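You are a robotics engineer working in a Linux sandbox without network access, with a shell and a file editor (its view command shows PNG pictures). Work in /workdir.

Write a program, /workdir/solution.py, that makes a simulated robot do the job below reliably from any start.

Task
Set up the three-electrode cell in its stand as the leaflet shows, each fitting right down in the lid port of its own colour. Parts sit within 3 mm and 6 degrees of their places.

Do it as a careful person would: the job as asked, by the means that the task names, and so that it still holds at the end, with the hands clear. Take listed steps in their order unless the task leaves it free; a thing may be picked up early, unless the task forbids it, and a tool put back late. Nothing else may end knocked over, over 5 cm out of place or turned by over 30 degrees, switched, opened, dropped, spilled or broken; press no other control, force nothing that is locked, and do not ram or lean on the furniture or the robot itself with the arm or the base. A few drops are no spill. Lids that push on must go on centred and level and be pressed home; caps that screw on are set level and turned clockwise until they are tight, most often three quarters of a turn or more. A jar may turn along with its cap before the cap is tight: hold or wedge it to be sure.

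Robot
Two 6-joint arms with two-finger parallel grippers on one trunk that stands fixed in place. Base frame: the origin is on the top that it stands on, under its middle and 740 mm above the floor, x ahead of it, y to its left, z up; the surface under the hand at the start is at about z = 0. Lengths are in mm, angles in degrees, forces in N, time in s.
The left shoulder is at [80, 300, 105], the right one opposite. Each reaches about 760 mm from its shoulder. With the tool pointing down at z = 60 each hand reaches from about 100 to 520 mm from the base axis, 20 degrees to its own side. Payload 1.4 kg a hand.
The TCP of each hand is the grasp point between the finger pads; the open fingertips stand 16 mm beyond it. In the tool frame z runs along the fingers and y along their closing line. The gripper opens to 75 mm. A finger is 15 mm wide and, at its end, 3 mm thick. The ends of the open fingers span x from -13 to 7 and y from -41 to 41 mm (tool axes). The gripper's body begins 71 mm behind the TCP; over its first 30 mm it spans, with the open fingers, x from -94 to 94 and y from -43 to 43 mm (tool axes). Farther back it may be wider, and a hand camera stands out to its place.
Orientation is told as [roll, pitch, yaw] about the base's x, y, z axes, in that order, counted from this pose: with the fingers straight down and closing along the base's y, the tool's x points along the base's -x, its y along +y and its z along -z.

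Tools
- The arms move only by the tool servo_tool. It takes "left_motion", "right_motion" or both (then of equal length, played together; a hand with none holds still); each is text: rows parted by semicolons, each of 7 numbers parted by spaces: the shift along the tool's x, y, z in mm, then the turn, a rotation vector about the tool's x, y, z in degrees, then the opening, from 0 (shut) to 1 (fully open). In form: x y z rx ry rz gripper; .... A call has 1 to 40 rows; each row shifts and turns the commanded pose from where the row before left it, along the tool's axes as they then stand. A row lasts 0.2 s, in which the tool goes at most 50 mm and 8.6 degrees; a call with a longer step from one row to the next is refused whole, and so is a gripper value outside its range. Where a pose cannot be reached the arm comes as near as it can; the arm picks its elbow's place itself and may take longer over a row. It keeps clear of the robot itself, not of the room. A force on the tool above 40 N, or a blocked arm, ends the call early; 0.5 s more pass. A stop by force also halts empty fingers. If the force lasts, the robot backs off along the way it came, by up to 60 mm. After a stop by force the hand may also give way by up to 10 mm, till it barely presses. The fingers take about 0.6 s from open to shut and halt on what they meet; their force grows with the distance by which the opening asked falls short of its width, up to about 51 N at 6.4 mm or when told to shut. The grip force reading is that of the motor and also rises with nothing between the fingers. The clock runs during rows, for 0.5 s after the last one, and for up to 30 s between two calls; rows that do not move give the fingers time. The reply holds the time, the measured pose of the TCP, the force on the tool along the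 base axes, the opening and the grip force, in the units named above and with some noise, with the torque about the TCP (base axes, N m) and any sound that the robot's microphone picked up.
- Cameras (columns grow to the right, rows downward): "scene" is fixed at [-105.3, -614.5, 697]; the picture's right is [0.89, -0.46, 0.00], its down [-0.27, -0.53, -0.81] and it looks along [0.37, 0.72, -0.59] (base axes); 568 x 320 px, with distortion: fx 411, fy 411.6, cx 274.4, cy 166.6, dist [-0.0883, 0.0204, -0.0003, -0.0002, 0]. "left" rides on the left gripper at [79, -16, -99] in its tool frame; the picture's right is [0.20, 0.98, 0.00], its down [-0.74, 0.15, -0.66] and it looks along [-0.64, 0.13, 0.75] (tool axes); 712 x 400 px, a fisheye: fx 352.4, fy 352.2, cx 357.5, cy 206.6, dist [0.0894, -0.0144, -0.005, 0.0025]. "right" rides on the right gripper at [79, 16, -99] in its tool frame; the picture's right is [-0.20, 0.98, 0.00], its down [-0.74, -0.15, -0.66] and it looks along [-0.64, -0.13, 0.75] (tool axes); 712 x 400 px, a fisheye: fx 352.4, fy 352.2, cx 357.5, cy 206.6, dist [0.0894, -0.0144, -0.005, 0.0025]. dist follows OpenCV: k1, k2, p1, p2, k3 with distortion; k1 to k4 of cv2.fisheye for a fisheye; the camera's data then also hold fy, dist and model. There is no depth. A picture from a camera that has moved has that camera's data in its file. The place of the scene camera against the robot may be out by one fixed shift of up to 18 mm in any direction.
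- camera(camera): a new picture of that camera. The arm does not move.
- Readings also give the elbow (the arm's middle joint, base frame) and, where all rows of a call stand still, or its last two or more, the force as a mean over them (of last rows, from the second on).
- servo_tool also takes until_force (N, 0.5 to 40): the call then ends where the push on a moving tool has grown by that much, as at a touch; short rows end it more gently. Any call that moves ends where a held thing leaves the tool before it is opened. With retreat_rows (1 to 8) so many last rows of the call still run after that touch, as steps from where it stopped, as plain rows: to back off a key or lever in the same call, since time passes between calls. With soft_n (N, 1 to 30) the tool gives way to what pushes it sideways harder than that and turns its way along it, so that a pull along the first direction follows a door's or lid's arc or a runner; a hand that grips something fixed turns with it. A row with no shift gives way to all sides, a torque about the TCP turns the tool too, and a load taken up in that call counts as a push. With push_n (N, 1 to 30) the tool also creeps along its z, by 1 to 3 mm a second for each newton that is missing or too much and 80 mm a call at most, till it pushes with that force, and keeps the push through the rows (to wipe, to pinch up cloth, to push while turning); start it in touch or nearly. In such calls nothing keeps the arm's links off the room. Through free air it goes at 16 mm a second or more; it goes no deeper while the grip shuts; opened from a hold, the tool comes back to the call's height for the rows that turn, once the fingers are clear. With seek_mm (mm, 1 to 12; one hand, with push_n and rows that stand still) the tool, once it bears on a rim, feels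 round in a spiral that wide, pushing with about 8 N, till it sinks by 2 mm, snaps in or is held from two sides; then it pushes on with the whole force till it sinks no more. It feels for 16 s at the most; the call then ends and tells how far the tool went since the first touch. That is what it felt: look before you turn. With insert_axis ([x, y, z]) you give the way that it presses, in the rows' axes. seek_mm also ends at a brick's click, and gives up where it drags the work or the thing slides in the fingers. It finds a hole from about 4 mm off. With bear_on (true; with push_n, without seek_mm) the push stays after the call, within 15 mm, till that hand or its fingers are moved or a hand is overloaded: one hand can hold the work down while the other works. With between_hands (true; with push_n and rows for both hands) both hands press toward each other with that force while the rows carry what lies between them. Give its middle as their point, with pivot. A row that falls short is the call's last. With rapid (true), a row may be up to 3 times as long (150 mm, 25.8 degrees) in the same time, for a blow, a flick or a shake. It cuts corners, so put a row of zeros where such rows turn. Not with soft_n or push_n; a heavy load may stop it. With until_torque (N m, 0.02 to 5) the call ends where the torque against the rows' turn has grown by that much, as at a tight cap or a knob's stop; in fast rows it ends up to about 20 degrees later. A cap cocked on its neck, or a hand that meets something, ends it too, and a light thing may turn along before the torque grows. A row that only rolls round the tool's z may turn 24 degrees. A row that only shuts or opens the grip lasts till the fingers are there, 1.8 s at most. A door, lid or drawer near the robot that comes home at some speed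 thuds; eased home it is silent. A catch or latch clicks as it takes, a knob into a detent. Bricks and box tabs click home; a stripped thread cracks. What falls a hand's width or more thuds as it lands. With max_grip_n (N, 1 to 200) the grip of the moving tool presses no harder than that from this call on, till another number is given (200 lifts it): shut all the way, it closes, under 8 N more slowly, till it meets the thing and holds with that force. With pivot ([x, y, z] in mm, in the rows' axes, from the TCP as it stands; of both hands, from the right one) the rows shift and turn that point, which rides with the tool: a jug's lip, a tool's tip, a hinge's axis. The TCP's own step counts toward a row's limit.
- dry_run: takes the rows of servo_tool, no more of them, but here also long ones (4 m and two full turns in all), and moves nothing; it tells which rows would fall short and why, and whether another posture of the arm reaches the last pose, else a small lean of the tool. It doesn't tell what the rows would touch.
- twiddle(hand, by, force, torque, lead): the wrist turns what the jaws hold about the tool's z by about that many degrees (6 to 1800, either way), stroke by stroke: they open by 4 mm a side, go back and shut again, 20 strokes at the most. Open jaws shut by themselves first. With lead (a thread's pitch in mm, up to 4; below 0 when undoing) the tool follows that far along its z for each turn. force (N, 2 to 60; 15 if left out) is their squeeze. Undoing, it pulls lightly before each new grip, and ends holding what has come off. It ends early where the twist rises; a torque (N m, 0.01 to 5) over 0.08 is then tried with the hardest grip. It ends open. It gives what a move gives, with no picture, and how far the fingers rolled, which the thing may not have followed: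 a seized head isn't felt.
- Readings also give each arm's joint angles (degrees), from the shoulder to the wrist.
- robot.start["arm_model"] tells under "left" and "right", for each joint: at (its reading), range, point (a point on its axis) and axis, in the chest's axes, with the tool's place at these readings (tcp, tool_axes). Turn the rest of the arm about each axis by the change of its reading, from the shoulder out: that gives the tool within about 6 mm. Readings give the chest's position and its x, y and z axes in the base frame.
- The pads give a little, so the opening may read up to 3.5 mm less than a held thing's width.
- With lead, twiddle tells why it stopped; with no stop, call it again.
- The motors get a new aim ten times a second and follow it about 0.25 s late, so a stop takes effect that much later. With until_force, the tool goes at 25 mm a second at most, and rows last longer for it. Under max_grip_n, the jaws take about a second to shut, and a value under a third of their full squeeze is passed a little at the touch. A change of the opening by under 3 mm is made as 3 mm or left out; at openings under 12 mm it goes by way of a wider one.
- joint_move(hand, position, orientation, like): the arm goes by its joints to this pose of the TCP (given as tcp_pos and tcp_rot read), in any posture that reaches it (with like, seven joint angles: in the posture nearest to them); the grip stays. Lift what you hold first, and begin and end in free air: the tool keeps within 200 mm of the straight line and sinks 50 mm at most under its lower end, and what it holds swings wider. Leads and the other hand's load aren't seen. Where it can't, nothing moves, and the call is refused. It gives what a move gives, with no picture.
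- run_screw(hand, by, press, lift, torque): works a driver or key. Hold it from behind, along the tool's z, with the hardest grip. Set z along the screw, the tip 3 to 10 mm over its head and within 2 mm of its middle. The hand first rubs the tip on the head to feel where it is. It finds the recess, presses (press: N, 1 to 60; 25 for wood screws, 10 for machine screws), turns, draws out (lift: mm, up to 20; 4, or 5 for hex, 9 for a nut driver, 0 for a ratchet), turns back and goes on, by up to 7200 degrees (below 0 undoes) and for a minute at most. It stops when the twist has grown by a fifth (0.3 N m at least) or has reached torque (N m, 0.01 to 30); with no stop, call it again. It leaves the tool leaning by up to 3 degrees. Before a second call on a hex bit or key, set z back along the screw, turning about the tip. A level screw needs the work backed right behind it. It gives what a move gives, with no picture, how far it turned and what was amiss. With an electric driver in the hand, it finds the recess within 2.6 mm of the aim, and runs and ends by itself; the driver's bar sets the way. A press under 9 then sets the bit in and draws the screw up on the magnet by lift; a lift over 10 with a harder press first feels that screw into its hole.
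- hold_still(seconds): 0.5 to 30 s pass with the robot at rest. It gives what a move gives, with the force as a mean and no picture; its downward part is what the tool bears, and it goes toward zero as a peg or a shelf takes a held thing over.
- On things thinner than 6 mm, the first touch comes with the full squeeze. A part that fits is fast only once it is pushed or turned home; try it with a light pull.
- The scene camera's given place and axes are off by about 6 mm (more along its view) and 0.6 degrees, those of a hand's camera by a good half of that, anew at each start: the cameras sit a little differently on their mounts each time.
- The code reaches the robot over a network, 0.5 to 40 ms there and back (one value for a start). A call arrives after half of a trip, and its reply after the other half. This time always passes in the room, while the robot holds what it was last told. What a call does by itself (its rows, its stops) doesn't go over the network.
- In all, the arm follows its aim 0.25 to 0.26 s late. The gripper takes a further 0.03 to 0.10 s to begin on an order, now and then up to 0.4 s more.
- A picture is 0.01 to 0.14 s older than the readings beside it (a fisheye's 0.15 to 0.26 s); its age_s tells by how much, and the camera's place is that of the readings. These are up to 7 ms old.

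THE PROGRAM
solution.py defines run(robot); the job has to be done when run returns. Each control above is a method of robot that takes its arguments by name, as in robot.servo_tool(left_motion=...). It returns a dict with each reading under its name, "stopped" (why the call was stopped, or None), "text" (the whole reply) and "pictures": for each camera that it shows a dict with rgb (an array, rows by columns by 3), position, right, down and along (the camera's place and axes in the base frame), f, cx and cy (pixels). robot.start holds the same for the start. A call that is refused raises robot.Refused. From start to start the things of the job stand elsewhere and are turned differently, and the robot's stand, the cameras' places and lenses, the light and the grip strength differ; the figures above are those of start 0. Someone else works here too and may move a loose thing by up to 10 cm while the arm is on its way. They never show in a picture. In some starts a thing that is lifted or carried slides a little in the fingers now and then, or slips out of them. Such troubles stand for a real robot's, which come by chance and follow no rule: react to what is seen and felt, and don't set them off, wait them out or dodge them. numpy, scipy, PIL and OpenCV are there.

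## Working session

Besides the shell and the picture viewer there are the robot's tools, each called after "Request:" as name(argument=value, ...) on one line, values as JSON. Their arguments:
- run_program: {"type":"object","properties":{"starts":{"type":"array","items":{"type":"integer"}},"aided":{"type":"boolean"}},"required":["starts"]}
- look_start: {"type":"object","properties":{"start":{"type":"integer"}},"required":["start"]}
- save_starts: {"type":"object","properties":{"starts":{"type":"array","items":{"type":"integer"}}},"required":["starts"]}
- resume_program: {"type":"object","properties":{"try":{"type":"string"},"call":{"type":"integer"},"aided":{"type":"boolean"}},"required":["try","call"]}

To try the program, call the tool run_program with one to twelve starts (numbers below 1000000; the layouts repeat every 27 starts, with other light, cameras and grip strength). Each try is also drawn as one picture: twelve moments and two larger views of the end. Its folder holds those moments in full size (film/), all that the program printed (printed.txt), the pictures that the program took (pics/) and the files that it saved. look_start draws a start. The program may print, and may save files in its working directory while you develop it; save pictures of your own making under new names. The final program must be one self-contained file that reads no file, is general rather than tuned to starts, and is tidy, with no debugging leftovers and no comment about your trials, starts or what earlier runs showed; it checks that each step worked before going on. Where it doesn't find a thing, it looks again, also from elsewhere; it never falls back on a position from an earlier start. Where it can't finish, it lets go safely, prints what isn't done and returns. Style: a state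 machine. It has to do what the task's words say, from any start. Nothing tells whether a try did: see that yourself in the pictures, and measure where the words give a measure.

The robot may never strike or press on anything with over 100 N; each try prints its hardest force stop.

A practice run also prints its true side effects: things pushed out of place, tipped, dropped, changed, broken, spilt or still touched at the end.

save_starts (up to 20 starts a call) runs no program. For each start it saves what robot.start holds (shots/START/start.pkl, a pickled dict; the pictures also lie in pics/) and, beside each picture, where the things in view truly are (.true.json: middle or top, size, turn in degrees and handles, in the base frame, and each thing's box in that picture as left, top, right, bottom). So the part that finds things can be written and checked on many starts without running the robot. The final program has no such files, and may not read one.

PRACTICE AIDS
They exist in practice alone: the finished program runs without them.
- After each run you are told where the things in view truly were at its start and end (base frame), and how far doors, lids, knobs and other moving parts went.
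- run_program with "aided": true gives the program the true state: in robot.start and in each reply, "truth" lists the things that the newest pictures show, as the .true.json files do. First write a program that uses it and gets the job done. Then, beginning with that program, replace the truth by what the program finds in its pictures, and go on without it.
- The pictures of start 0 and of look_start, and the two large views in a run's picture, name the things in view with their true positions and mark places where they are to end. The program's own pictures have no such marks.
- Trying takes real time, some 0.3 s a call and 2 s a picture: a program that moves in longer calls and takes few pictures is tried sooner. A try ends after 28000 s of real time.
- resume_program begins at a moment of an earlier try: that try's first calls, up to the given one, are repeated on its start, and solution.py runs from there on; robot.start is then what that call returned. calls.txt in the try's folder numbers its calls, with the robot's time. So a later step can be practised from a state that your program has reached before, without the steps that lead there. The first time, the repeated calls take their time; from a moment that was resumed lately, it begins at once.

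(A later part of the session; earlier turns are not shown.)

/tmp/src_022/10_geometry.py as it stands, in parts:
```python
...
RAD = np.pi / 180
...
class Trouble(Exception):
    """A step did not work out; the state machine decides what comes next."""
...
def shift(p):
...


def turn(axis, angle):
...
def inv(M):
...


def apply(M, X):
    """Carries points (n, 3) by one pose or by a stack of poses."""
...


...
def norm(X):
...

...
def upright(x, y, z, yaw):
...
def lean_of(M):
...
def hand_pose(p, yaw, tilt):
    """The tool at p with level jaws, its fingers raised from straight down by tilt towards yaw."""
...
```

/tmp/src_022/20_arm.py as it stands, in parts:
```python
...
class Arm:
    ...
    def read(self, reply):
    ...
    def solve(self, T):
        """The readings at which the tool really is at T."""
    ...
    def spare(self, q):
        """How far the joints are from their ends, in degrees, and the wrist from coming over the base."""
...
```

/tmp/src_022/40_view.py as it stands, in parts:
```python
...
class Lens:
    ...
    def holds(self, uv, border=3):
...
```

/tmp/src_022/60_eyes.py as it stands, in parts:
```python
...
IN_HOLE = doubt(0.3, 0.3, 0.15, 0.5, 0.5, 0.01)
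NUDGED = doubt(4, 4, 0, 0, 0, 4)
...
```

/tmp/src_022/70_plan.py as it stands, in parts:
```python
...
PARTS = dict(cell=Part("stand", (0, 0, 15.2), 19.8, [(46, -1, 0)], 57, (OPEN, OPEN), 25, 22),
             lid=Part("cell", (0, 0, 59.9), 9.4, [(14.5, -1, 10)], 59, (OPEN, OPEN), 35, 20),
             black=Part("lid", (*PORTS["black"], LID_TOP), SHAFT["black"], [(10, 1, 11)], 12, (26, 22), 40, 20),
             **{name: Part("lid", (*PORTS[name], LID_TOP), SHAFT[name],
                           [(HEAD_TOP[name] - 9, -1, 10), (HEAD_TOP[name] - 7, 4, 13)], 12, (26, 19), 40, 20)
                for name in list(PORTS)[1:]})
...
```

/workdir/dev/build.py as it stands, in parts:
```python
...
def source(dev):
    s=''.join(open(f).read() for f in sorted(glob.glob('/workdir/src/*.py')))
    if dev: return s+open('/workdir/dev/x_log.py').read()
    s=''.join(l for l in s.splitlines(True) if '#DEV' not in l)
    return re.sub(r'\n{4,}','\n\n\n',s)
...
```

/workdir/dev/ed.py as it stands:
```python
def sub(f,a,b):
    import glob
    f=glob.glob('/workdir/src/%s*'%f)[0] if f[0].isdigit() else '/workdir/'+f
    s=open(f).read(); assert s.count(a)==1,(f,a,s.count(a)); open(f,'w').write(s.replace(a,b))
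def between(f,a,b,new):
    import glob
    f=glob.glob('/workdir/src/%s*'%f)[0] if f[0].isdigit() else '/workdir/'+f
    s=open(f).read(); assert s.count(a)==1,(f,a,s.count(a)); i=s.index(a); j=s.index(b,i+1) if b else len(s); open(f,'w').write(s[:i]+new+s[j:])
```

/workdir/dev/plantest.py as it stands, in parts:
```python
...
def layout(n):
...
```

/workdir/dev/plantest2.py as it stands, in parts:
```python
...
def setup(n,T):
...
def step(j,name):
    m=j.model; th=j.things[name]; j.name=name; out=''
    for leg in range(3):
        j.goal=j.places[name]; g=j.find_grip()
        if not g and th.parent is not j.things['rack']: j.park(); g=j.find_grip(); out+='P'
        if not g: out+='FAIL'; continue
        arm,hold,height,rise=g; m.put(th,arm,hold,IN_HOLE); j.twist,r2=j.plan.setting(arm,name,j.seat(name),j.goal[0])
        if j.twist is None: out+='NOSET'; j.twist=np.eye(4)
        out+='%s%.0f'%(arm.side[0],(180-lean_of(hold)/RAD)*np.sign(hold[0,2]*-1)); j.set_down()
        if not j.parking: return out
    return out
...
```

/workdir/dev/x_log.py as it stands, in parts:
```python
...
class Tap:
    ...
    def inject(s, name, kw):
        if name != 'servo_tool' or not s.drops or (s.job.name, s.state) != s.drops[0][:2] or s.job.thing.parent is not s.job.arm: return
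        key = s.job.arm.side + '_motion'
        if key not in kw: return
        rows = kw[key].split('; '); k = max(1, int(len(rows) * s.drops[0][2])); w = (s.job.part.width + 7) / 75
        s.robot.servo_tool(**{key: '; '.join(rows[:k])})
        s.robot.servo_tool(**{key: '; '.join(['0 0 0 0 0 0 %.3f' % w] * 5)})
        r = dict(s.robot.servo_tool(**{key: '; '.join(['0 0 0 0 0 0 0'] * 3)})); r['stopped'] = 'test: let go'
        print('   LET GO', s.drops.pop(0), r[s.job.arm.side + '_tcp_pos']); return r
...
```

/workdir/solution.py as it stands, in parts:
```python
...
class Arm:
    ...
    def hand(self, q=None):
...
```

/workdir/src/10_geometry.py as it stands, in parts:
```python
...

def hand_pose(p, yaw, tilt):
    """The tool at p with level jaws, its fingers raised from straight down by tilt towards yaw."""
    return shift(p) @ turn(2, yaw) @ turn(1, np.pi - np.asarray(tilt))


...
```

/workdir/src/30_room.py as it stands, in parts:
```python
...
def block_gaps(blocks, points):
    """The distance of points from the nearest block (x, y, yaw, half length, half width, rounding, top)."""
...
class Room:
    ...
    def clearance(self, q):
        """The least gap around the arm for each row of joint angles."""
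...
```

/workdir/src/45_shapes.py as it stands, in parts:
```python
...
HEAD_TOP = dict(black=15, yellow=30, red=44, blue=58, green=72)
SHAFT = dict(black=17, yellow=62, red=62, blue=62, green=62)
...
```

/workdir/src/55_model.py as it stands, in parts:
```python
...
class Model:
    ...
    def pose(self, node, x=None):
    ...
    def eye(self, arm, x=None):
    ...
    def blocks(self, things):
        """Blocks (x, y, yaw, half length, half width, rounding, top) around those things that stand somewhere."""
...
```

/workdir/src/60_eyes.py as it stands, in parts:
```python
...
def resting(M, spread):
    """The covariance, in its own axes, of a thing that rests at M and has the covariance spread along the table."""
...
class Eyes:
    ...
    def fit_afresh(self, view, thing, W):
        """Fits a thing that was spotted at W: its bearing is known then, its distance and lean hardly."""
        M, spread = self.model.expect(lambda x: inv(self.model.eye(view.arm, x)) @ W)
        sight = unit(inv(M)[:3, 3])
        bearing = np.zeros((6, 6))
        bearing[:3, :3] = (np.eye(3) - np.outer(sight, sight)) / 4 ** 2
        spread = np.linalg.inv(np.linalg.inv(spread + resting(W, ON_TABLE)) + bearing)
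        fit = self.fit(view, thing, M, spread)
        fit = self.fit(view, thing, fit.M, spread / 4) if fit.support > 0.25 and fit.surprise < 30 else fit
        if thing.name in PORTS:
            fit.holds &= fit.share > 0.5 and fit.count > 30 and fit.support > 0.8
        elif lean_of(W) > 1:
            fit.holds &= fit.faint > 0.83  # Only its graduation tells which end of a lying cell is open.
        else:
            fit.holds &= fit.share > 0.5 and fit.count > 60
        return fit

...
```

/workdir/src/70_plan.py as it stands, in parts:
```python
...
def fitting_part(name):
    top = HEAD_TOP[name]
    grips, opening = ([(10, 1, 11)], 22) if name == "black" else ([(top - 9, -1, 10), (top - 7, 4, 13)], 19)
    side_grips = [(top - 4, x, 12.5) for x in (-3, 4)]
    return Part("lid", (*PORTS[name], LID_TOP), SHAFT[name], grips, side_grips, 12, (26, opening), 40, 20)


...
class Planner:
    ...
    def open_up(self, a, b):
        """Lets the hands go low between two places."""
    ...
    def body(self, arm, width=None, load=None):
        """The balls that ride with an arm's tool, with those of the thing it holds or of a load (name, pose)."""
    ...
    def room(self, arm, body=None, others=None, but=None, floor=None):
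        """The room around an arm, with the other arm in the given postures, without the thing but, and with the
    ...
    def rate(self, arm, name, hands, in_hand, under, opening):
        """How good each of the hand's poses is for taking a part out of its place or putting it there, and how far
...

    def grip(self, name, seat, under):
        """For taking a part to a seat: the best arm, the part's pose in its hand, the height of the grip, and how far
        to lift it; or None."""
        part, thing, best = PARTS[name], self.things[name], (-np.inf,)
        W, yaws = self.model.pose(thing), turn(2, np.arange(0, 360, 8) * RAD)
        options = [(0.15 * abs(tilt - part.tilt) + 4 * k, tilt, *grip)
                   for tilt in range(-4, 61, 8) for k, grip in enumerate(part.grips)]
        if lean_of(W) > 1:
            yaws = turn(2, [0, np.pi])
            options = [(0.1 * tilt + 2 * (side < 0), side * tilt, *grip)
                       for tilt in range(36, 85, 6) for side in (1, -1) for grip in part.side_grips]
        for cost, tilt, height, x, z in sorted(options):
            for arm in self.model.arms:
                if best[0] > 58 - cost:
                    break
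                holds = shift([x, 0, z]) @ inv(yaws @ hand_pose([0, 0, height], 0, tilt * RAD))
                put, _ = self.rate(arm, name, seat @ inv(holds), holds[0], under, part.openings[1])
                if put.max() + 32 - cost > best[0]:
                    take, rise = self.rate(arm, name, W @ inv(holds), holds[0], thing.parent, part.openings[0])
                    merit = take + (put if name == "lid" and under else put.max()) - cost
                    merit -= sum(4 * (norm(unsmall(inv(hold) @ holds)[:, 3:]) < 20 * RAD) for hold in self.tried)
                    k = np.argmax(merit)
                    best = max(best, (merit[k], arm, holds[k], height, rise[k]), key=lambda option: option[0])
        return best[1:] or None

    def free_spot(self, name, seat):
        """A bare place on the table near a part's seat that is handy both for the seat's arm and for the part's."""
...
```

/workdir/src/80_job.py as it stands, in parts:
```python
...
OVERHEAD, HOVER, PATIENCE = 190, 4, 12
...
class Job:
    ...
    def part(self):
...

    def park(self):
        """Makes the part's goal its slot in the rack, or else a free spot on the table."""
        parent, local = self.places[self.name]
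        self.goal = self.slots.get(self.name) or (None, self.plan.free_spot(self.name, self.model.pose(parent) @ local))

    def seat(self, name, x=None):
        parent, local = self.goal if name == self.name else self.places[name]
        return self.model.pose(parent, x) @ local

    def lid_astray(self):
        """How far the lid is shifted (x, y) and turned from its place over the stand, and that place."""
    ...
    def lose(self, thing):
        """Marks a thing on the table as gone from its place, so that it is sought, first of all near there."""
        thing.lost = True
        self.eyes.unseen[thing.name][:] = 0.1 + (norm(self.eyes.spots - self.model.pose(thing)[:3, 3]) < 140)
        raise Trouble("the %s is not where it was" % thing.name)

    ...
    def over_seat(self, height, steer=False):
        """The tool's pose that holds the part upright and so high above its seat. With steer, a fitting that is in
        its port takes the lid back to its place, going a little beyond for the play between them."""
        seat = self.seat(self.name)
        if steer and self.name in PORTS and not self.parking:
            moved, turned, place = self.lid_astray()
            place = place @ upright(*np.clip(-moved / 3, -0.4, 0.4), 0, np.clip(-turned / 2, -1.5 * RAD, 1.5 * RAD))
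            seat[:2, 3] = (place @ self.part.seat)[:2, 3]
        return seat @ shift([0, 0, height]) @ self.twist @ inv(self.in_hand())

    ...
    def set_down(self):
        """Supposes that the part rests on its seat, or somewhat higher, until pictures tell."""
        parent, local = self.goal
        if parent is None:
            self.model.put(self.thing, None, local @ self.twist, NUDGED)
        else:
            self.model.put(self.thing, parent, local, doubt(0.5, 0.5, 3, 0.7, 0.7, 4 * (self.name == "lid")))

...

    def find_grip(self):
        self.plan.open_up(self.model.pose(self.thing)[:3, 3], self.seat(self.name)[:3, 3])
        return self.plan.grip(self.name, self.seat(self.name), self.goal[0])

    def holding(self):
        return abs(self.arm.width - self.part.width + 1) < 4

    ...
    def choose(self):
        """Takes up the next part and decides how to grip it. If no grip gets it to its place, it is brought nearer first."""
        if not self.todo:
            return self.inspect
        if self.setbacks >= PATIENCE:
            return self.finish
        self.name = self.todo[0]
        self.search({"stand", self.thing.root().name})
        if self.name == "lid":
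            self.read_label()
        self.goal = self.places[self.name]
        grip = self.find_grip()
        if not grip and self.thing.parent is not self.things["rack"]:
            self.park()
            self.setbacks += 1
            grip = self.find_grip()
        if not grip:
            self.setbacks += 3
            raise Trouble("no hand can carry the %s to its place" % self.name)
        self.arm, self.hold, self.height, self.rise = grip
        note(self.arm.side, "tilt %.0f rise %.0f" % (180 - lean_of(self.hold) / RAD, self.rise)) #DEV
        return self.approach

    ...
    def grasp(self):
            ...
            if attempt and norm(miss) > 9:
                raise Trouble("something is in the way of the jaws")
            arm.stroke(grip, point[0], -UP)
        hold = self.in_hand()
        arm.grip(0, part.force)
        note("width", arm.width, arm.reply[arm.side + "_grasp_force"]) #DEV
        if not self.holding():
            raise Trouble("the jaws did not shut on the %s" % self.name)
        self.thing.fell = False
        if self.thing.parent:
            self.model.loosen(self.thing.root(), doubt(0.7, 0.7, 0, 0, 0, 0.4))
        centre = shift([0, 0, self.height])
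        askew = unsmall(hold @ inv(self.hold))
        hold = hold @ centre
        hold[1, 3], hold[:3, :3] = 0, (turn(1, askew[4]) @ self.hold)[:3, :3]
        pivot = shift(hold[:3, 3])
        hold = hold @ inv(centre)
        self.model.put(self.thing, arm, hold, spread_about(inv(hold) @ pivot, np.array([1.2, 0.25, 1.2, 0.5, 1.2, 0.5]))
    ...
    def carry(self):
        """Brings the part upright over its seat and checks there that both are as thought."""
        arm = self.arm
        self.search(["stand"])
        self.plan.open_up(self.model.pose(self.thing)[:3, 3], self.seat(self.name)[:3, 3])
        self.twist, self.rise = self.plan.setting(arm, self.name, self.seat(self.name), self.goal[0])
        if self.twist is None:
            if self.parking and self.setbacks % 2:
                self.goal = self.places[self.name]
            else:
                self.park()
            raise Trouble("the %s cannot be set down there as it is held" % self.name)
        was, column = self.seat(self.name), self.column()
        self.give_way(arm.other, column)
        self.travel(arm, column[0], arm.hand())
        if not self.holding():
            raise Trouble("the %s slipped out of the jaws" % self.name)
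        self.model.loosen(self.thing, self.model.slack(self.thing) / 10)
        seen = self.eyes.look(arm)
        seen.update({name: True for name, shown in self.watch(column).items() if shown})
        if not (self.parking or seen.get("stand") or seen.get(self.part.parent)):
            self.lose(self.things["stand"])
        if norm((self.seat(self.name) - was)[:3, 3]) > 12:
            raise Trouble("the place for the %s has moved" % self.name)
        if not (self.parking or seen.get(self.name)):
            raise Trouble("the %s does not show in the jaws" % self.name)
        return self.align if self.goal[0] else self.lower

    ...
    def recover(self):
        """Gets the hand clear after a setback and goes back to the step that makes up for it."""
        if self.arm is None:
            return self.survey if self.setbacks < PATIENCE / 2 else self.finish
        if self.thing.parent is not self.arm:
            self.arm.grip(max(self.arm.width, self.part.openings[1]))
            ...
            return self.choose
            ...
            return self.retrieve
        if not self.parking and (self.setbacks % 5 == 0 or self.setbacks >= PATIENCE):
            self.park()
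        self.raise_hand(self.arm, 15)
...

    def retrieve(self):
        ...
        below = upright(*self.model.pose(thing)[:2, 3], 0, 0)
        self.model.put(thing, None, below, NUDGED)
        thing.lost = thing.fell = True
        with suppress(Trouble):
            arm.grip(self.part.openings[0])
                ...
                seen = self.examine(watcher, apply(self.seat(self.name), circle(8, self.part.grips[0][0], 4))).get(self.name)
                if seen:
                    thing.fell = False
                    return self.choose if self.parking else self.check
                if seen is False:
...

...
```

```bash
cd /workdir/dev; cat > t22.py <<'E'
from plantest2 import *
rng=np.random.default_rng(int(sys.argv[1]))
first=True
for n in map(int,sys.argv[2:]):
    for what in ('cell','red'):
        T=layout(n); j=setup(n,T); th=j.things[what]; a=j.model.pose(th)[:3,3]; b=j.model.pose(j.things['stand'])[:3,3]
        if first: print((j.arms[0].low/RAD).round(),(j.arms[0].high/RAD).round()); first=False
        for name in PARTS:
            if name==what: break
            j.model.put(j.things[name],*j.places[name],IN_HOLE)
        for _ in range(1000):
            p=(a+rng.uniform()*(b-a)+rng.normal(0,30,3))*[1,1,0]; W=upright(*p,rng.uniform(0,7))@th.shape.stances[what=='cell'][2][0]
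            pts=apply(W,[(0,0,0),(0,0,-SHAFT.get(what,0)),(0,0,HEAD_TOP.get(what,70))])*[1,1,0]
            if block_gaps(j.model.blocks([t for t in j.things.values() if t is not th]),pts).min()>(35 if what=='cell' else 12): break
        j.model.put(th,None,W,IN_HOLE); j.name=what; j.goal=j.places[what]; j.plan.open_up(W[:3,3],b); part=PARTS[what]
        print(n,what,W[:2,3].round(),'axis %d'%(np.arctan2(W[1,2],W[0,2])/RAD))
        for arm in j.arms:
            if norm(arm.base-W[:3,3])>520: continue
            line=''
            for tilt in (-84,-66,-48,48,66,84):
                h,x,z=part.side_grips[-1 if tilt<0 else 0]
                hold=shift([x,0,z])@inv(turn(2,np.pi*(tilt<0))@hand_pose([0,0,h],0,tilt*RAD))
                q=arm.solve((W@inv(hold))[None]); sp=arm.spare(q)[0]; jn=np.argmin(np.minimum(q-arm.low,arm.high-q))+1
                cl=j.plan.room(arm,j.plan.body(arm,part.openings[0],[]),[],th,[None]).clearance(q)[0]
                put,_=j.plan.rate(arm,what,j.seat(what)@turn(2,np.arange(0,360,8)*RAD)@inv(hold),hold,j.goal[0],part.openings[1])
                line+=' | %d: %s put%s'%(tilt,'cl%d'%cl if sp>2 else 'J%d(%d)'%(jn,sp),'+' if put.max()>-99 else '-')
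            print('  ',arm.side[0],line)
E
python3 t22.py 1 0 1 2 3 4 5 6 7
```

```text
[-115.  -50.   32.  -88.  -88. -118.] [115. 118. 175.  88.  88. 118.]
0 cell [287. 276.] axis 11
   l  | -84: J6(-46) put- | -66: J6(-50) put+ | -48: J6(-53) put+ | 48: J4(-9) put+ | 66: cl-43 put+ | 84: cl1 put-
0 red [217.  40.] axis 105
   l  | -84: cl12 put- | -66: cl12 put+ | -48: cl12 put+ | 48: J6(-31) put+ | 66: J6(-34) put+ | 84: J6(-39) put+
   r  | -84: J6(-22) put- | -66: J6(-29) put+ | -48: J6(-37) put- | 48: J2(-99) put+ | 66: J4(-17) put+ | 84: cl12 put+
1 cell [502. 241.] axis -114
   l  | -84: cl18 put- | -66: cl11 put- | -48: cl-15 put+ | 48: cl-44 put+ | 66: cl-9 put+ | 84: cl14 put-
1 red [273. 164.] axis -23
   l  | -84: J6(-52) put- | -66: J6(-55) put- | -48: J6(-57) put+ | 48: J4(-12) put+ | 66: cl-19 put+ | 84: cl-5 put+
   r  | -84: J3(-11) put- | -66: J2(-99) put- | -48: J2(-99) put- | 48: J2(-99) put- | 66: J2(-99) put+ | 84: J2(-99) put+
2 cell [236. 348.] axis -170
   l  | -84: cl-47 put- | -66: cl-58 put+ | -48: J2(-23) put+ | 48: J1(-16) put+ | 66: J6(-30) put+ | 84: J6(-47) put-
2 red [130.  52.] axis -24
   l  | -84: J6(-13) put- | -66: J6(-24) put+ | -48: J6(-35) put+ | 48: J4(-1) put+ | 66: cl-36 put+ | 84: cl9 put+
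   r  | -84: cl-5 put- | -66: cl5 put- | -48: cl10 put+ | 48: cl-18 put+ | 66: cl9 put+ | 84: cl9 put+
3 cell [447. 297.] axis -123
   l  | -84: cl21 put- | -66: cl21 put- | -48: cl11 put+ | 48: cl-36 put+ | 66: cl3 put+ | 84: cl22 put-
3 red [327. 246.] axis 179
   l  | -84: cl12 put- | -66: cl0 put- | -48: cl-14 put+ | 48: J6(-34) put+ | 66: J6(-39) put+ | 84: J6(-44) put+
4 cell [267. -54.] axis -42
   l  | -84: J6(-46) put- | -66: J2(-99) put- | -48: J2(-99) put- | 48: J2(-99) put+ | 66: J2(-99) put+ | 84: J2(-99) put-
   r  | -84: cl21 put- | -66: cl21 put+ | -48: cl10 put+ | 48: cl-10 put+ | 66: cl9 put+ | 84: cl22 put-
4 red [ 291. -372.] axis 114
   r  | -84: cl9 put- | -66: cl11 put+ | -48: cl12 put+ | 48: cl1 put+ | 66: cl7 put+ | 84: cl9 put+
5 cell [ 272. -179.] axis -134
   r  | -84: cl14 put- | -66: cl-3 put+ | -48: cl5 put+ | 48: J6(-14) put+ | 66: J6(-25) put+ | 84: J6(-35) put-
5 red [ 259. -425.] axis 30
   r  | -84: J6(-1) put- | -66: J6(-14) put- | -48: J6(-27) put- | 48: cl-49 put+ | 66: cl-22 put+ | 84: cl6 put-
6 cell [ 131. -154.] axis 63
   l  | -84: cl21 put- | -66: cl20 put- | -48: cl8 put- | 48: J6(-15) put- | 66: J6(-14) put+ | 84: J6(-17) put-
   r  | -84: J6(-61) put- | -66: J6(-61) put+ | -48: J6(-61) put+ | 48: J4(0) put+ | 66: cl-43 put+ | 84: cl1 put-
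6 red [ 247. -404.] axis -40
   r  | -84: J6(-50) put- | -66: J6(-53) put+ | -48: J6(-56) put+ | 48: J4(-4) put+ | 66: cl-43 put+ | 84: cl-14 put+
7 cell [184. -55.] axis -116
   l  | -84: J6(-18) put- | -66: J6(-25) put- | -48: J4(-34) put- | 48: J2(-99) put+ | 66: J4(-22) put+ | 84: cl22 put-
   r  | -84: cl21 put- | -66: cl21 put+ | -48: cl22 put+ | 48: J6(-61) put+ | 66: J6(-61) put+ | 84: J6(-61) put-
7 red [ 307. -337.] axis 27
   r  | -84: J6(-26) put- | -66: J6(-34) put- | -48: J6(-42) put- | 48: J4(-5) put+ | 66: cl-41 put- | 84: cl7 put-
```

```bash
cd /workdir; python3 - <<'E'
import sys; sys.path.insert(0,'dev')
from ed import *
sub('70',"range(36, 85, 6)","range(36, 109, 6)")
sub('70',"for x in (-3, 4)]","for x in (-3, 0.5, 4)]")
E
cd dev; (python3 plantest3.py 1 0 1 2 3 4 5 6 7 > /tmp/a.txt 2>&1) & python3 plantest3.py 2 8 9 10 11 12 13 15 16 > /tmp/b.txt 2>&1; wait; cat /tmp/a.txt /tmp/b.txt | sed 's/PFAILPFAILPFAIL/-/g' | cut -c1-200
```

```text
0  | cel(286,276) gap 50 - | bla(210,9) gap 29 l-42 | red(181,91) gap 38 r78 | gre(189,79) gap 42 r84 7s
1  | cel(430,274) gap 78 - | bla(204,127) gap 23 - | red(393,122) gap 18 - | gre(233,154) gap 26 - 17s
2  | cel(201,287) gap 102 - | bla(135,84) gap 49 - | red(262,60) gap 29 Pl78l20 | gre(114,125) gap 48 r78 12s
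3  | cel(398,284) gap 46 Pl-42l20 | bla(239,134) gap 32 - | red(194,268) gap 13 - | gre(230,287) gap 36 - 14s
4  | cel(285,-108) gap 107 l66 | bla(262,-340) gap 19 r-42 | red(307,-327) gap 29 - | gre(270,-307) gap 42 Pr78r36 7s
5  | cel(363,-180) gap 44 r-42 | bla(201,-416) gap 30 - | red(234,-456) gap 23 - | gre(325,-389) gap 27 Pr-48r52 13s
6  | cel(203,-176) gap 98 Pl60r20 | bla(243,-383) gap 20 - | red(340,-448) gap 41 - | gre(212,-443) gap 29 - 12s
7  | cel(269,-51) gap 101 r-54 | bla(252,-357) gap 27 - | red(202,-337) gap 53 - | gre(160,-454) gap 20 - 12s
8  | cel(372,-236) gap 49 r-36 | bla(219,-335) gap 20 - | red(225,-334) gap 47 - | gre(241,-316) gap 41 - 17s
9  | cel(152,327) gap 60 - | bla(185,139) gap 30 - | red(141,141) gap 31 - | gre(176,144) gap 32 - 12s
10  | cel(181,-195) gap 59 - | bla(319,-416) gap 54 - | red(311,-438) gap 38 Pr-54r28 | gre(255,-394) gap 60 - 8s
11  | cel(215,-278) gap 84 PFAILPFAILPr54 | bla(333,-349) gap 37 - | red(214,-372) gap 52 - | gre(303,-347) gap 53 - 12s
12  | cel(276,-122) gap 65 - | bla(326,-439) gap 45 - | red(238,-430) gap 16 - | gre(338,-454) gap 21 - 15s
13  | cel(262,177) gap 54 - | bla(190,-74) gap 28 - | red(265,28) gap 42 r72 | gre(191,-71) gap 32 r84 11s
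15  | cel(268,286) gap 51 - | bla(193,55) gap 38 r60 | red(128,42) gap 40 r84 | gre(149,60) gap 25 r84 5s
16  | cel(310,-189) gap 55 - | bla(309,-388) gap 16 - | red(153,-403) gap 26 - | gre(149,-418) gap 14 - 16s
```

```bash
cd /workdir/dev; python3 - <<'E'
s=open('t22.py').read()
s=s.replace("for what in ('cell','red')","for what in ('red','black')").replace("(-84,-66,-48,48,66,84)","(-96,-84,-66,-48,48,66,84,96,108)").replace("part.side_grips[-1 if tilt<0 else 0]","part.side_grips[1 if abs(tilt)>80 else -1 if tilt<0 else 0]")
s=s.replace("line+=' | %d: %s put%s'%(tilt,","take=j.plan.rate(arm,what,(W@inv(hold))[None],hold,None,26)[0][0]\n                line+=' |%d:%s %s p%s'%(tilt,'T'*int(take>-99),").replace("<520","<480").replace(">520",">450")
open('t22.py','w').write(s)
E
python3 t22.py 3 1 3 5 6 8 9 12 16
```

```text
[-115.  -50.   32.  -88.  -88. -118.] [115. 118. 175.  88.  88. 118.]
1 red [348.  68.] axis 87
   l  |-96: cl-8 p- |-84: cl-7 p- |-66: cl-33 p- |-48: cl-30 p+ |48: cl-57 p+ |66: cl-32 p+ |84: cl-12 p+ |96: J6(0) p- |108: J6(-7) p-
1 black [228. 139.] axis 21
   l  |-96:T cl5 p- |-84: cl-9 p- |-66: J6(-6) p- |-48: J6(-21) p+ |48: cl-30 p+ |66: cl-12 p+ |84:T cl7 p+ |96:T cl11 p- |108:T cl4 p-
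3 red [299. 250.] axis 152
   l  |-96:T cl6 p- |-84: cl0 p- |-66: cl-2 p- |-48: cl-2 p+ |48: J6(-15) p+ |66: J6(-27) p+ |84: J6(-36) p+ |96: J6(-41) p- |108: J6(-45) p-
3 black [215. 279.] axis -130
   l  |-96: cl-25 p- |-84: cl-4 p- |-66: cl-16 p- |-48: cl-19 p+ |48: cl-33 p+ |66: cl-21 p+ |84: cl-14 p- |96: cl-10 p- |108: J6(-8) p-
5 red [ 344. -421.] axis 177
   r  |-96:T cl12 p- |-84:T cl12 p- |-66:T cl12 p- |-48:T cl6 p- |48: J6(-22) p+ |66: J6(-26) p+ |84: J6(-32) p- |96: J6(-36) p- |108: J6(-41) p-
5 black [ 234. -427.] axis -154
   r  |-96: cl1 p- |-84:T cl5 p- |-66:T cl12 p- |-48:T cl12 p+ |48: cl-25 p+ |66:T cl12 p+ |84:T cl12 p+ |96:T cl11 p- |108: J6(-3) p-
6 red [ 257. -414.] axis 26
   r  |-96: J6(1) p- |-84: J6(-7) p- |-66: J6(-18) p+ |-48: J6(-31) p+ |48: cl-45 p+ |66: cl-2 p+ |84: cl-3 p+ |96:T cl1 p- |108:T cl6 p-
6 black [ 249. -408.] axis -44
   r  |-96: J6(-41) p- |-84: J6(-45) p- |-66: J6(-49) p- |-48: J6(-53) p+ |48: J4(0) p+ |66: cl-21 p+ |84: cl-18 p+ |96: cl-1 p- |108:T cl11 p-
8 red [ 258. -423.] axis 106
   r  |-96:T cl12 p- |-84:T cl8 p- |-66:T cl2 p- |-48: cl-1 p+ |48: cl-30 p+ |66: cl0 p+ |84: J6(1) p+ |96: J6(-8) p- |108: J6(-18) p-
8 black [ 200. -330.] axis -159
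   r  |-96: cl-13 p- |-84: cl-25 p- |-66: cl-21 p- |-48: J2(-2) p+ |48: cl-32 p+ |66: cl-31 p+ |84: J6(-6) p+ |96: J6(-21) p- |108: J6(-32) p-
9 red [199. 110.] axis 153
   l  |-96:T cl12 p- |-84:T cl12 p- |-66:T cl12 p- |-48:T cl10 p- |48: cl-27 p+ |66: J6(-3) p- |84: J6(-17) p- |96: J6(-25) p- |108: J6(-33) p-
   r  |-96:T cl12 p- |-84: cl12 p- |-66: cl12 p+ |-48: J4(-3) p- |48: J4(-10) p+ |66: cl-7 p+ |84: cl12 p+ |96:T cl12 p+ |108:T cl11 p-
9 black [248.  29.] axis 85
   l  |-96: cl-10 p- |-84:T cl6 p- |-66:T cl7 p- |-48: cl-11 p+ |48: J6(-3) p+ |66: J6(-7) p+ |84: J6(-13) p- |96: J6(-18) p- |108: J6(-24) p-
   r  |-96: J6(-33) p- |-84: J6(-35) p- |-66: J6(-40) p- |-48: J6(-45) p+ |48: J2(-99) p+ |66: J4(-13) p+ |84:T cl12 p+ |96: cl-2 p- |108: cl-11 p-
12 red [ 223. -411.] axis 2
   r  |-96: J6(-20) p- |-84: J6(-27) p- |-66: J6(-36) p+ |-48: J6(-44) p+ |48: cl-39 p+ |66: cl-15 p+ |84: cl-2 p+ |96: cl1 p- |108: cl0 p-
12 black [ 274. -405.] axis 33
   r  |-96: cl-7 p- |-84: J6(1) p- |-66: J6(-11) p- |-48: J6(-25) p+ |48: cl-13 p+ |66: cl-9 p+ |84: cl-9 p+ |96: cl-4 p- |108: cl0 p-
16 red [ 239. -409.] axis -25
   r  |-96: J6(-55) p- |-84: J6(-56) p- |-66: J6(-58) p- |-48: J6(-59) p- |48: J4(-3) p+ |66: cl-43 p+ |84: cl0 p- |96: cl-5 p- |108: cl-9 p-
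16 black [ 188. -400.] axis 15
   r  |-96:T cl8 p- |-84: J6(-2) p- |-66: J6(-19) p- |-48: J6(-34) p- |48: cl-15 p+ |66: cl-15 p+ |84: cl-14 p- |96: cl-6 p- |108:T cl5 p-
```

```bash
cd /workdir; python3 - <<'E'
import sys; sys.path.insert(0,'dev')
from ed import *
sub('70','''    def grip(self, name, seat, under):
        """For taking a part to a seat: the best arm, the part's pose in its hand, the height of the grip, and how far
        to lift it; or None."""
        part, thing, best = PARTS[name], self.things[name], (-np.inf,)
        W, yaws = self.model.pose(thing), turn(2, np.arange(0, 360, 8) * RAD)
''','''    def grip(self, name, W, under, local):
        """For taking a part from the pose W to a seat on the thing under: the best arm, the part's pose in its hand, the
        height of the grip, and how far to lift it; or None."""
        part, thing, best = PARTS[name], self.things[name], (-np.inf,)
        seat, yaws = self.model.pose(under) @ local, turn(2, np.arange(0, 360, 8) * RAD)
        self.open_up(W[:3, 3], seat[:3, 3])
''')
sub('70',"        if lean_of(W) > 1:\n            yaws = turn(2, [0, np.pi])","        if lying(W):\n            yaws = turn(2, [0, np.pi])")
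sub('70',"""                put, _ = self.rate(arm, name, seat @ inv(holds), holds[0], under, part.openings[1])
""","""                put, _ = self.rate(arm, name, seat @ (np.eye(4) if lying(seat) or not lying(W) else ALL_ROUND) @ inv(holds[0]), holds[0], under, part.openings[1])
""") if False else None
sub('10',"def hand_pose(p, yaw, tilt):","def lying(M):\n    return lean_of(M) > 45 * RAD\n\n\ndef hand_pose(p, yaw, tilt):")
sub('60',"elif lean_of(W) > 1:","elif lying(W):")
E
grep -n "def grip" -A32 src/70_plan.py
```

```text
105:    def grip(self, name, W, under, local):
106-        """For taking a part from the pose W to a seat on the thing under: the best arm, the part's pose in its hand, the
107-        height of the grip, and how far to lift it; or None."""
108-        part, thing, best = PARTS[name], self.things[name], (-np.inf,)
109-        seat, yaws = self.model.pose(under) @ local, turn(2, np.arange(0, 360, 8) * RAD)
110-        self.open_up(W[:3, 3], seat[:3, 3])
111-        options = [(0.15 * abs(tilt - part.tilt) + 4 * k, tilt, *grip)
112-                   for tilt in range(-4, 61, 8) for k, grip in enumerate(part.grips)]
113-        if lying(W):
114-            yaws = turn(2, [0, np.pi])
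115-            options = [(0.1 * tilt + 2 * (side < 0), side * tilt, *grip)
116-                       for tilt in range(36, 109, 6) for side in (1, -1) for grip in part.side_grips]
117-        for cost, tilt, height, x, z in sorted(options):
118-            for arm in self.model.arms:
119-                if best[0] > 58 - cost:
120-                    break
121-                holds = shift([x, 0, z]) @ inv(yaws @ hand_pose([0, 0, height], 0, tilt * RAD))
122-                put, _ = self.rate(arm, name, seat @ inv(holds), holds[0], under, part.openings[1])
123-                if put.max() + 32 - cost > best[0]:
124-                    take, rise = self.rate(arm, name, W @ inv(holds), holds[0], thing.parent, part.openings[0])
125-                    merit = take + (put if name == "lid" and under else put.max()) - cost
126-                    merit -= sum(4 * (norm(unsmall(inv(hold) @ holds)[:, 3:]) < 20 * RAD) for hold in self.tried)
127-                    k = np.argmax(merit)
128-                    best = max(best, (merit[k], arm, holds[k], height, rise[k]), key=lambda option: option[0])
129-        return best[1:] or None
130-
131-    def free_spot(self, name, seat):
132-        """A bare place on the table near a part's seat that is handy both for the seat's arm and for the part's."""
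133-        thing = self.things[name]
134-        here = self.model.pose(thing)[:3, 3]
135-        spots = seat[:3, 3] * [1, 1, 0] + RNG.uniform([-260, -260, 0], [260, 260, 0], (300, 3))
136-        merit = np.minimum(block_gaps(self.model.blocks(set(self.things.values()) - {thing}), spots), 110)
137-        merit -= 0.1 * norm(spots - seat[:3, 3]) + np.maximum(190 - norm(spots), 0) + np.maximum(spots[:, 0] - 400, 0)
```

```bash
cd /workdir; python3 - <<'E'
import sys; sys.path.insert(0,'dev')
from ed import *
sub('70',"turn(2, np.arange(0, 360, 8) * RAD)\n        self.open_up","turn(2, np.arange(0, 360, 7.5) * RAD)\n        self.open_up")
sub('70',"            yaws = turn(2, [0, np.pi])\n","")
between('80',"    def park(self):","    def seat(self",'''    def parking_place(self):
        """The part's slot in the rack, or else a free spot on the table."""
        return self.slots.get(self.name) or (None, self.plan.free_spot(self.name, self.place(self.name)))

    def goals(self):
        """Where to take the part, best first: to its place, to a parking place or, if it lies on its side, to where it
        lies so that it can be stood up."""
        W, places = self.model.pose(self.thing), [self.places[self.name], self.parking_place()]
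        yield from places[:1] if self.thing.parent is self.things["rack"] else places
        for yaw in range(0, 360, 30) if lying(W) else ():
            spot = self.plan.free_spot(self.name, self.place(self.name)) @ turn(2, yaw * RAD) @ shift(W[:3, 3] * [-1, -1, 0]) @ W
            if any(self.plan.grip(self.name, spot, *place) for place in places):
                yield None, spot

    def place(self, name):
        parent, local = self.places[name]
        return self.model.pose(parent) @ local

''')
between('80',"    def find_grip(self):","    def holding","")
between('80',"        self.goal = self.places[self.name]\n        grip = self.find_grip()","        self.arm, self.hold","""        for self.goal in self.goals():
            grip = self.plan.grip(self.name, self.model.pose(self.thing), *self.goal)
            if grip:
                break
        else:
            self.setbacks += 3
            raise Trouble("no hand can carry the %s to its place" % self.name)
        self.setbacks += self.parking
""")
sub('80',"""            if self.parking and self.setbacks % 2:
                self.goal = self.places[self.name]
            else:
                self.park()
""","""            self.goal = self.places[self.name] if self.parking and self.setbacks % 2 else self.parking_place()
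""")
sub('80',"""self.setbacks >= PATIENCE):
            self.park()""","""self.setbacks >= PATIENCE):
            self.goal = self.parking_place()""")
sub('80',"return seat @ shift([0, 0, height]) @ self.twist","return seat @ shift(height * np.round(seat[2, :3])) @ self.twist")
sub('80',"""            self.model.put(self.thing, None, local @ self.twist, NUDGED)
        else:""","""            self.model.put(self.thing, None, local @ self.twist if self.name == "lid" else local, resting(local, NUDGED))
        else:""")
sub('80',"""        parent, local = self.goal
        if parent is None:
""","""        parent, local = self.goal
        self.thing.fell = lying(local)
        if parent is None:
""")
sub('80',"""        self.thing.fell = False
        if self.thing.parent:""","""        if self.thing.parent:""")
sub('80',"""                if seen:
                    thing.fell = False
                    return""","""                if seen:
                    return""")
sub('80',"""        self.model.put(thing, None, below, NUDGED)
        self.lose(thing)""","""        self.model.put(thing, None, below, NUDGED)
        thing.fell = True
        self.lose(thing)""")
sub('80',"        thing.lost = thing.fell = True\n","        thing.lost = True\n")
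between('dev/plantest2.py',"        j.goal=j.places[name]; g=j.find_grip()","        if not g: out","""        for j.goal in j.goals():
            g=j.plan.grip(name,m.pose(th),*j.goal)
            if g: break
        if g and j.parking: out+='L' if lying(j.goal[1]) else 'P'
""")
sub('dev/plantest2.py',"out+='FAIL'; continue","out+='FAIL'; break")
sub('dev/plantest2.py',"for leg in range(3)","for leg in range(4)")
E
cd dev; (python3 plantest3.py 1 0 1 2 3 4 5 6 7 > /tmp/a.txt 2>&1) & python3 plantest3.py 2 8 9 10 11 12 13 15 16 > /tmp/b.txt 2>&1; wait; cat /tmp/a.txt /tmp/b.txt | cut -c1-200
```

```text
0  | cel(286,276) gap 50 Ll90r-48 | bla(210,9) gap 29 l-42 | red(181,91) gap 38 l78 | gre(189,79) gap 42 r78 8s
1  | cel(430,274) gap 78 Ll90l-60 | bla(204,127) gap 23 FAIL | red(393,122) gap 18 Ll-84l78 | gre(233,154) gap 26 l-78 55s
2  | cel(201,287) gap 102 Ll-84l-54 | bla(135,84) gap 49 Ll-84l-48 | red(262,60) gap 29 r96 | gre(114,125) gap 48 r66 19s
3  | cel(398,284) gap 46 l-48 | bla(239,134) gap 32 Ll96l78 | red(194,268) gap 13 FAIL | gre(230,287) gap 36 Ll96l84 58s
4  | cel(285,-108) gap 107 l66 | bla(262,-340) gap 19 r48 | red(307,-327) gap 29 r-54 | gre(270,-307) gap 42 r90 11s
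5  | cel(363,-180) gap 44 r-42 | bla(201,-416) gap 30 Lr96r60 | red(234,-456) gap 23 Lr108Pr84r28 | gre(325,-389) gap 27 r78 23s
6  | cel(203,-176) gap 98 l66 | bla(243,-383) gap 20 Lr-84r-42 | red(340,-448) gap 41 r-54 | gre(212,-443) gap 29 r78 13s
7  | cel(269,-51) gap 101 r-60 | bla(252,-357) gap 27 Lr108r72 | red(202,-337) gap 53 Lr96Pr84r28 | gre(160,-454) gap 20 Pr-84r44 23s
8  | cel(372,-236) gap 49 r-42 | bla(219,-335) gap 20 Lr-102r66 | red(225,-334) gap 47 r-48 | gre(241,-316) gap 41 FAIL 73s
9  | cel(152,327) gap 60 Ll78l-60 | bla(185,139) gap 30 l-48 | red(141,141) gap 31 r66 | gre(176,144) gap 32 r78 17s
10  | cel(181,-195) gap 59 r66 | bla(319,-416) gap 54 Lr-84r-42 | red(311,-438) gap 38 r-54 | gre(255,-394) gap 60 Pr90r36 16s
11  | cel(215,-278) gap 84 r66 | bla(333,-349) gap 37 r-54 | red(214,-372) gap 52 r78 | gre(303,-347) gap 53 Pr-84r44 11s
12  | cel(276,-122) gap 65 r60 | bla(326,-439) gap 45 r78 | red(238,-430) gap 16 FAIL | gre(338,-454) gap 21 r-66 67s
13  | cel(262,177) gap 54 l-60 | bla(190,-74) gap 28 Pr-72r20 | red(265,28) gap 42 r66 | gre(191,-71) gap 32 r84 11s
15  | cel(268,286) gap 51 Ll-96r-60 | bla(193,55) gap 38 r60 | red(128,42) gap 40 r78 | gre(149,60) gap 25 r84 10s
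16  | cel(310,-189) gap 55 Lr-84r-42 | bla(309,-388) gap 16 Lr-84r72 | red(153,-403) gap 26 Lr-96r72 | gre(149,-418) gap 14 Lr-102Pr90r44 37s
```

```bash
cd /workdir; python3 - <<'E'
import sys; sys.path.insert(0,'dev')
from ed import *
sub('dev/x_log.py',"""        r = dict(s.robot.servo_tool""","""        if len(s.drops[0]) < 4 and s.job.name in ('cell', 'lid'): s.robot.servo_tool(**{key: '; '.join(['%.1f %.1f %.1f 0 0 0 %.3f' % (*(10 * s.job.arm.hand()[2, :3]), w)] * 4)})
        r = dict(s.robot.servo_tool""")
E
DROPS="{2004:[('cell','lift',0.5,1),('lid','carry',0.25)],2005:[('cell','carry',0.35)],2006:[('cell','lift',0.9),('lid','carry',1.0)],2007:[('black','lift',0.9),('green','carry',0.5)],2008:[('black','carry',0.5)],2009:[('yellow','carry',0.5)],2010:[('yellow','lift',0.9),('blue','carry',1.0)],2003:[('red','carry',0.6)]}" python3 dev/build.py; python3 -m py_compile solution.py; python3 -m pyflakes solution.py 2>/dev/null | head
```

```text
(no output)
```

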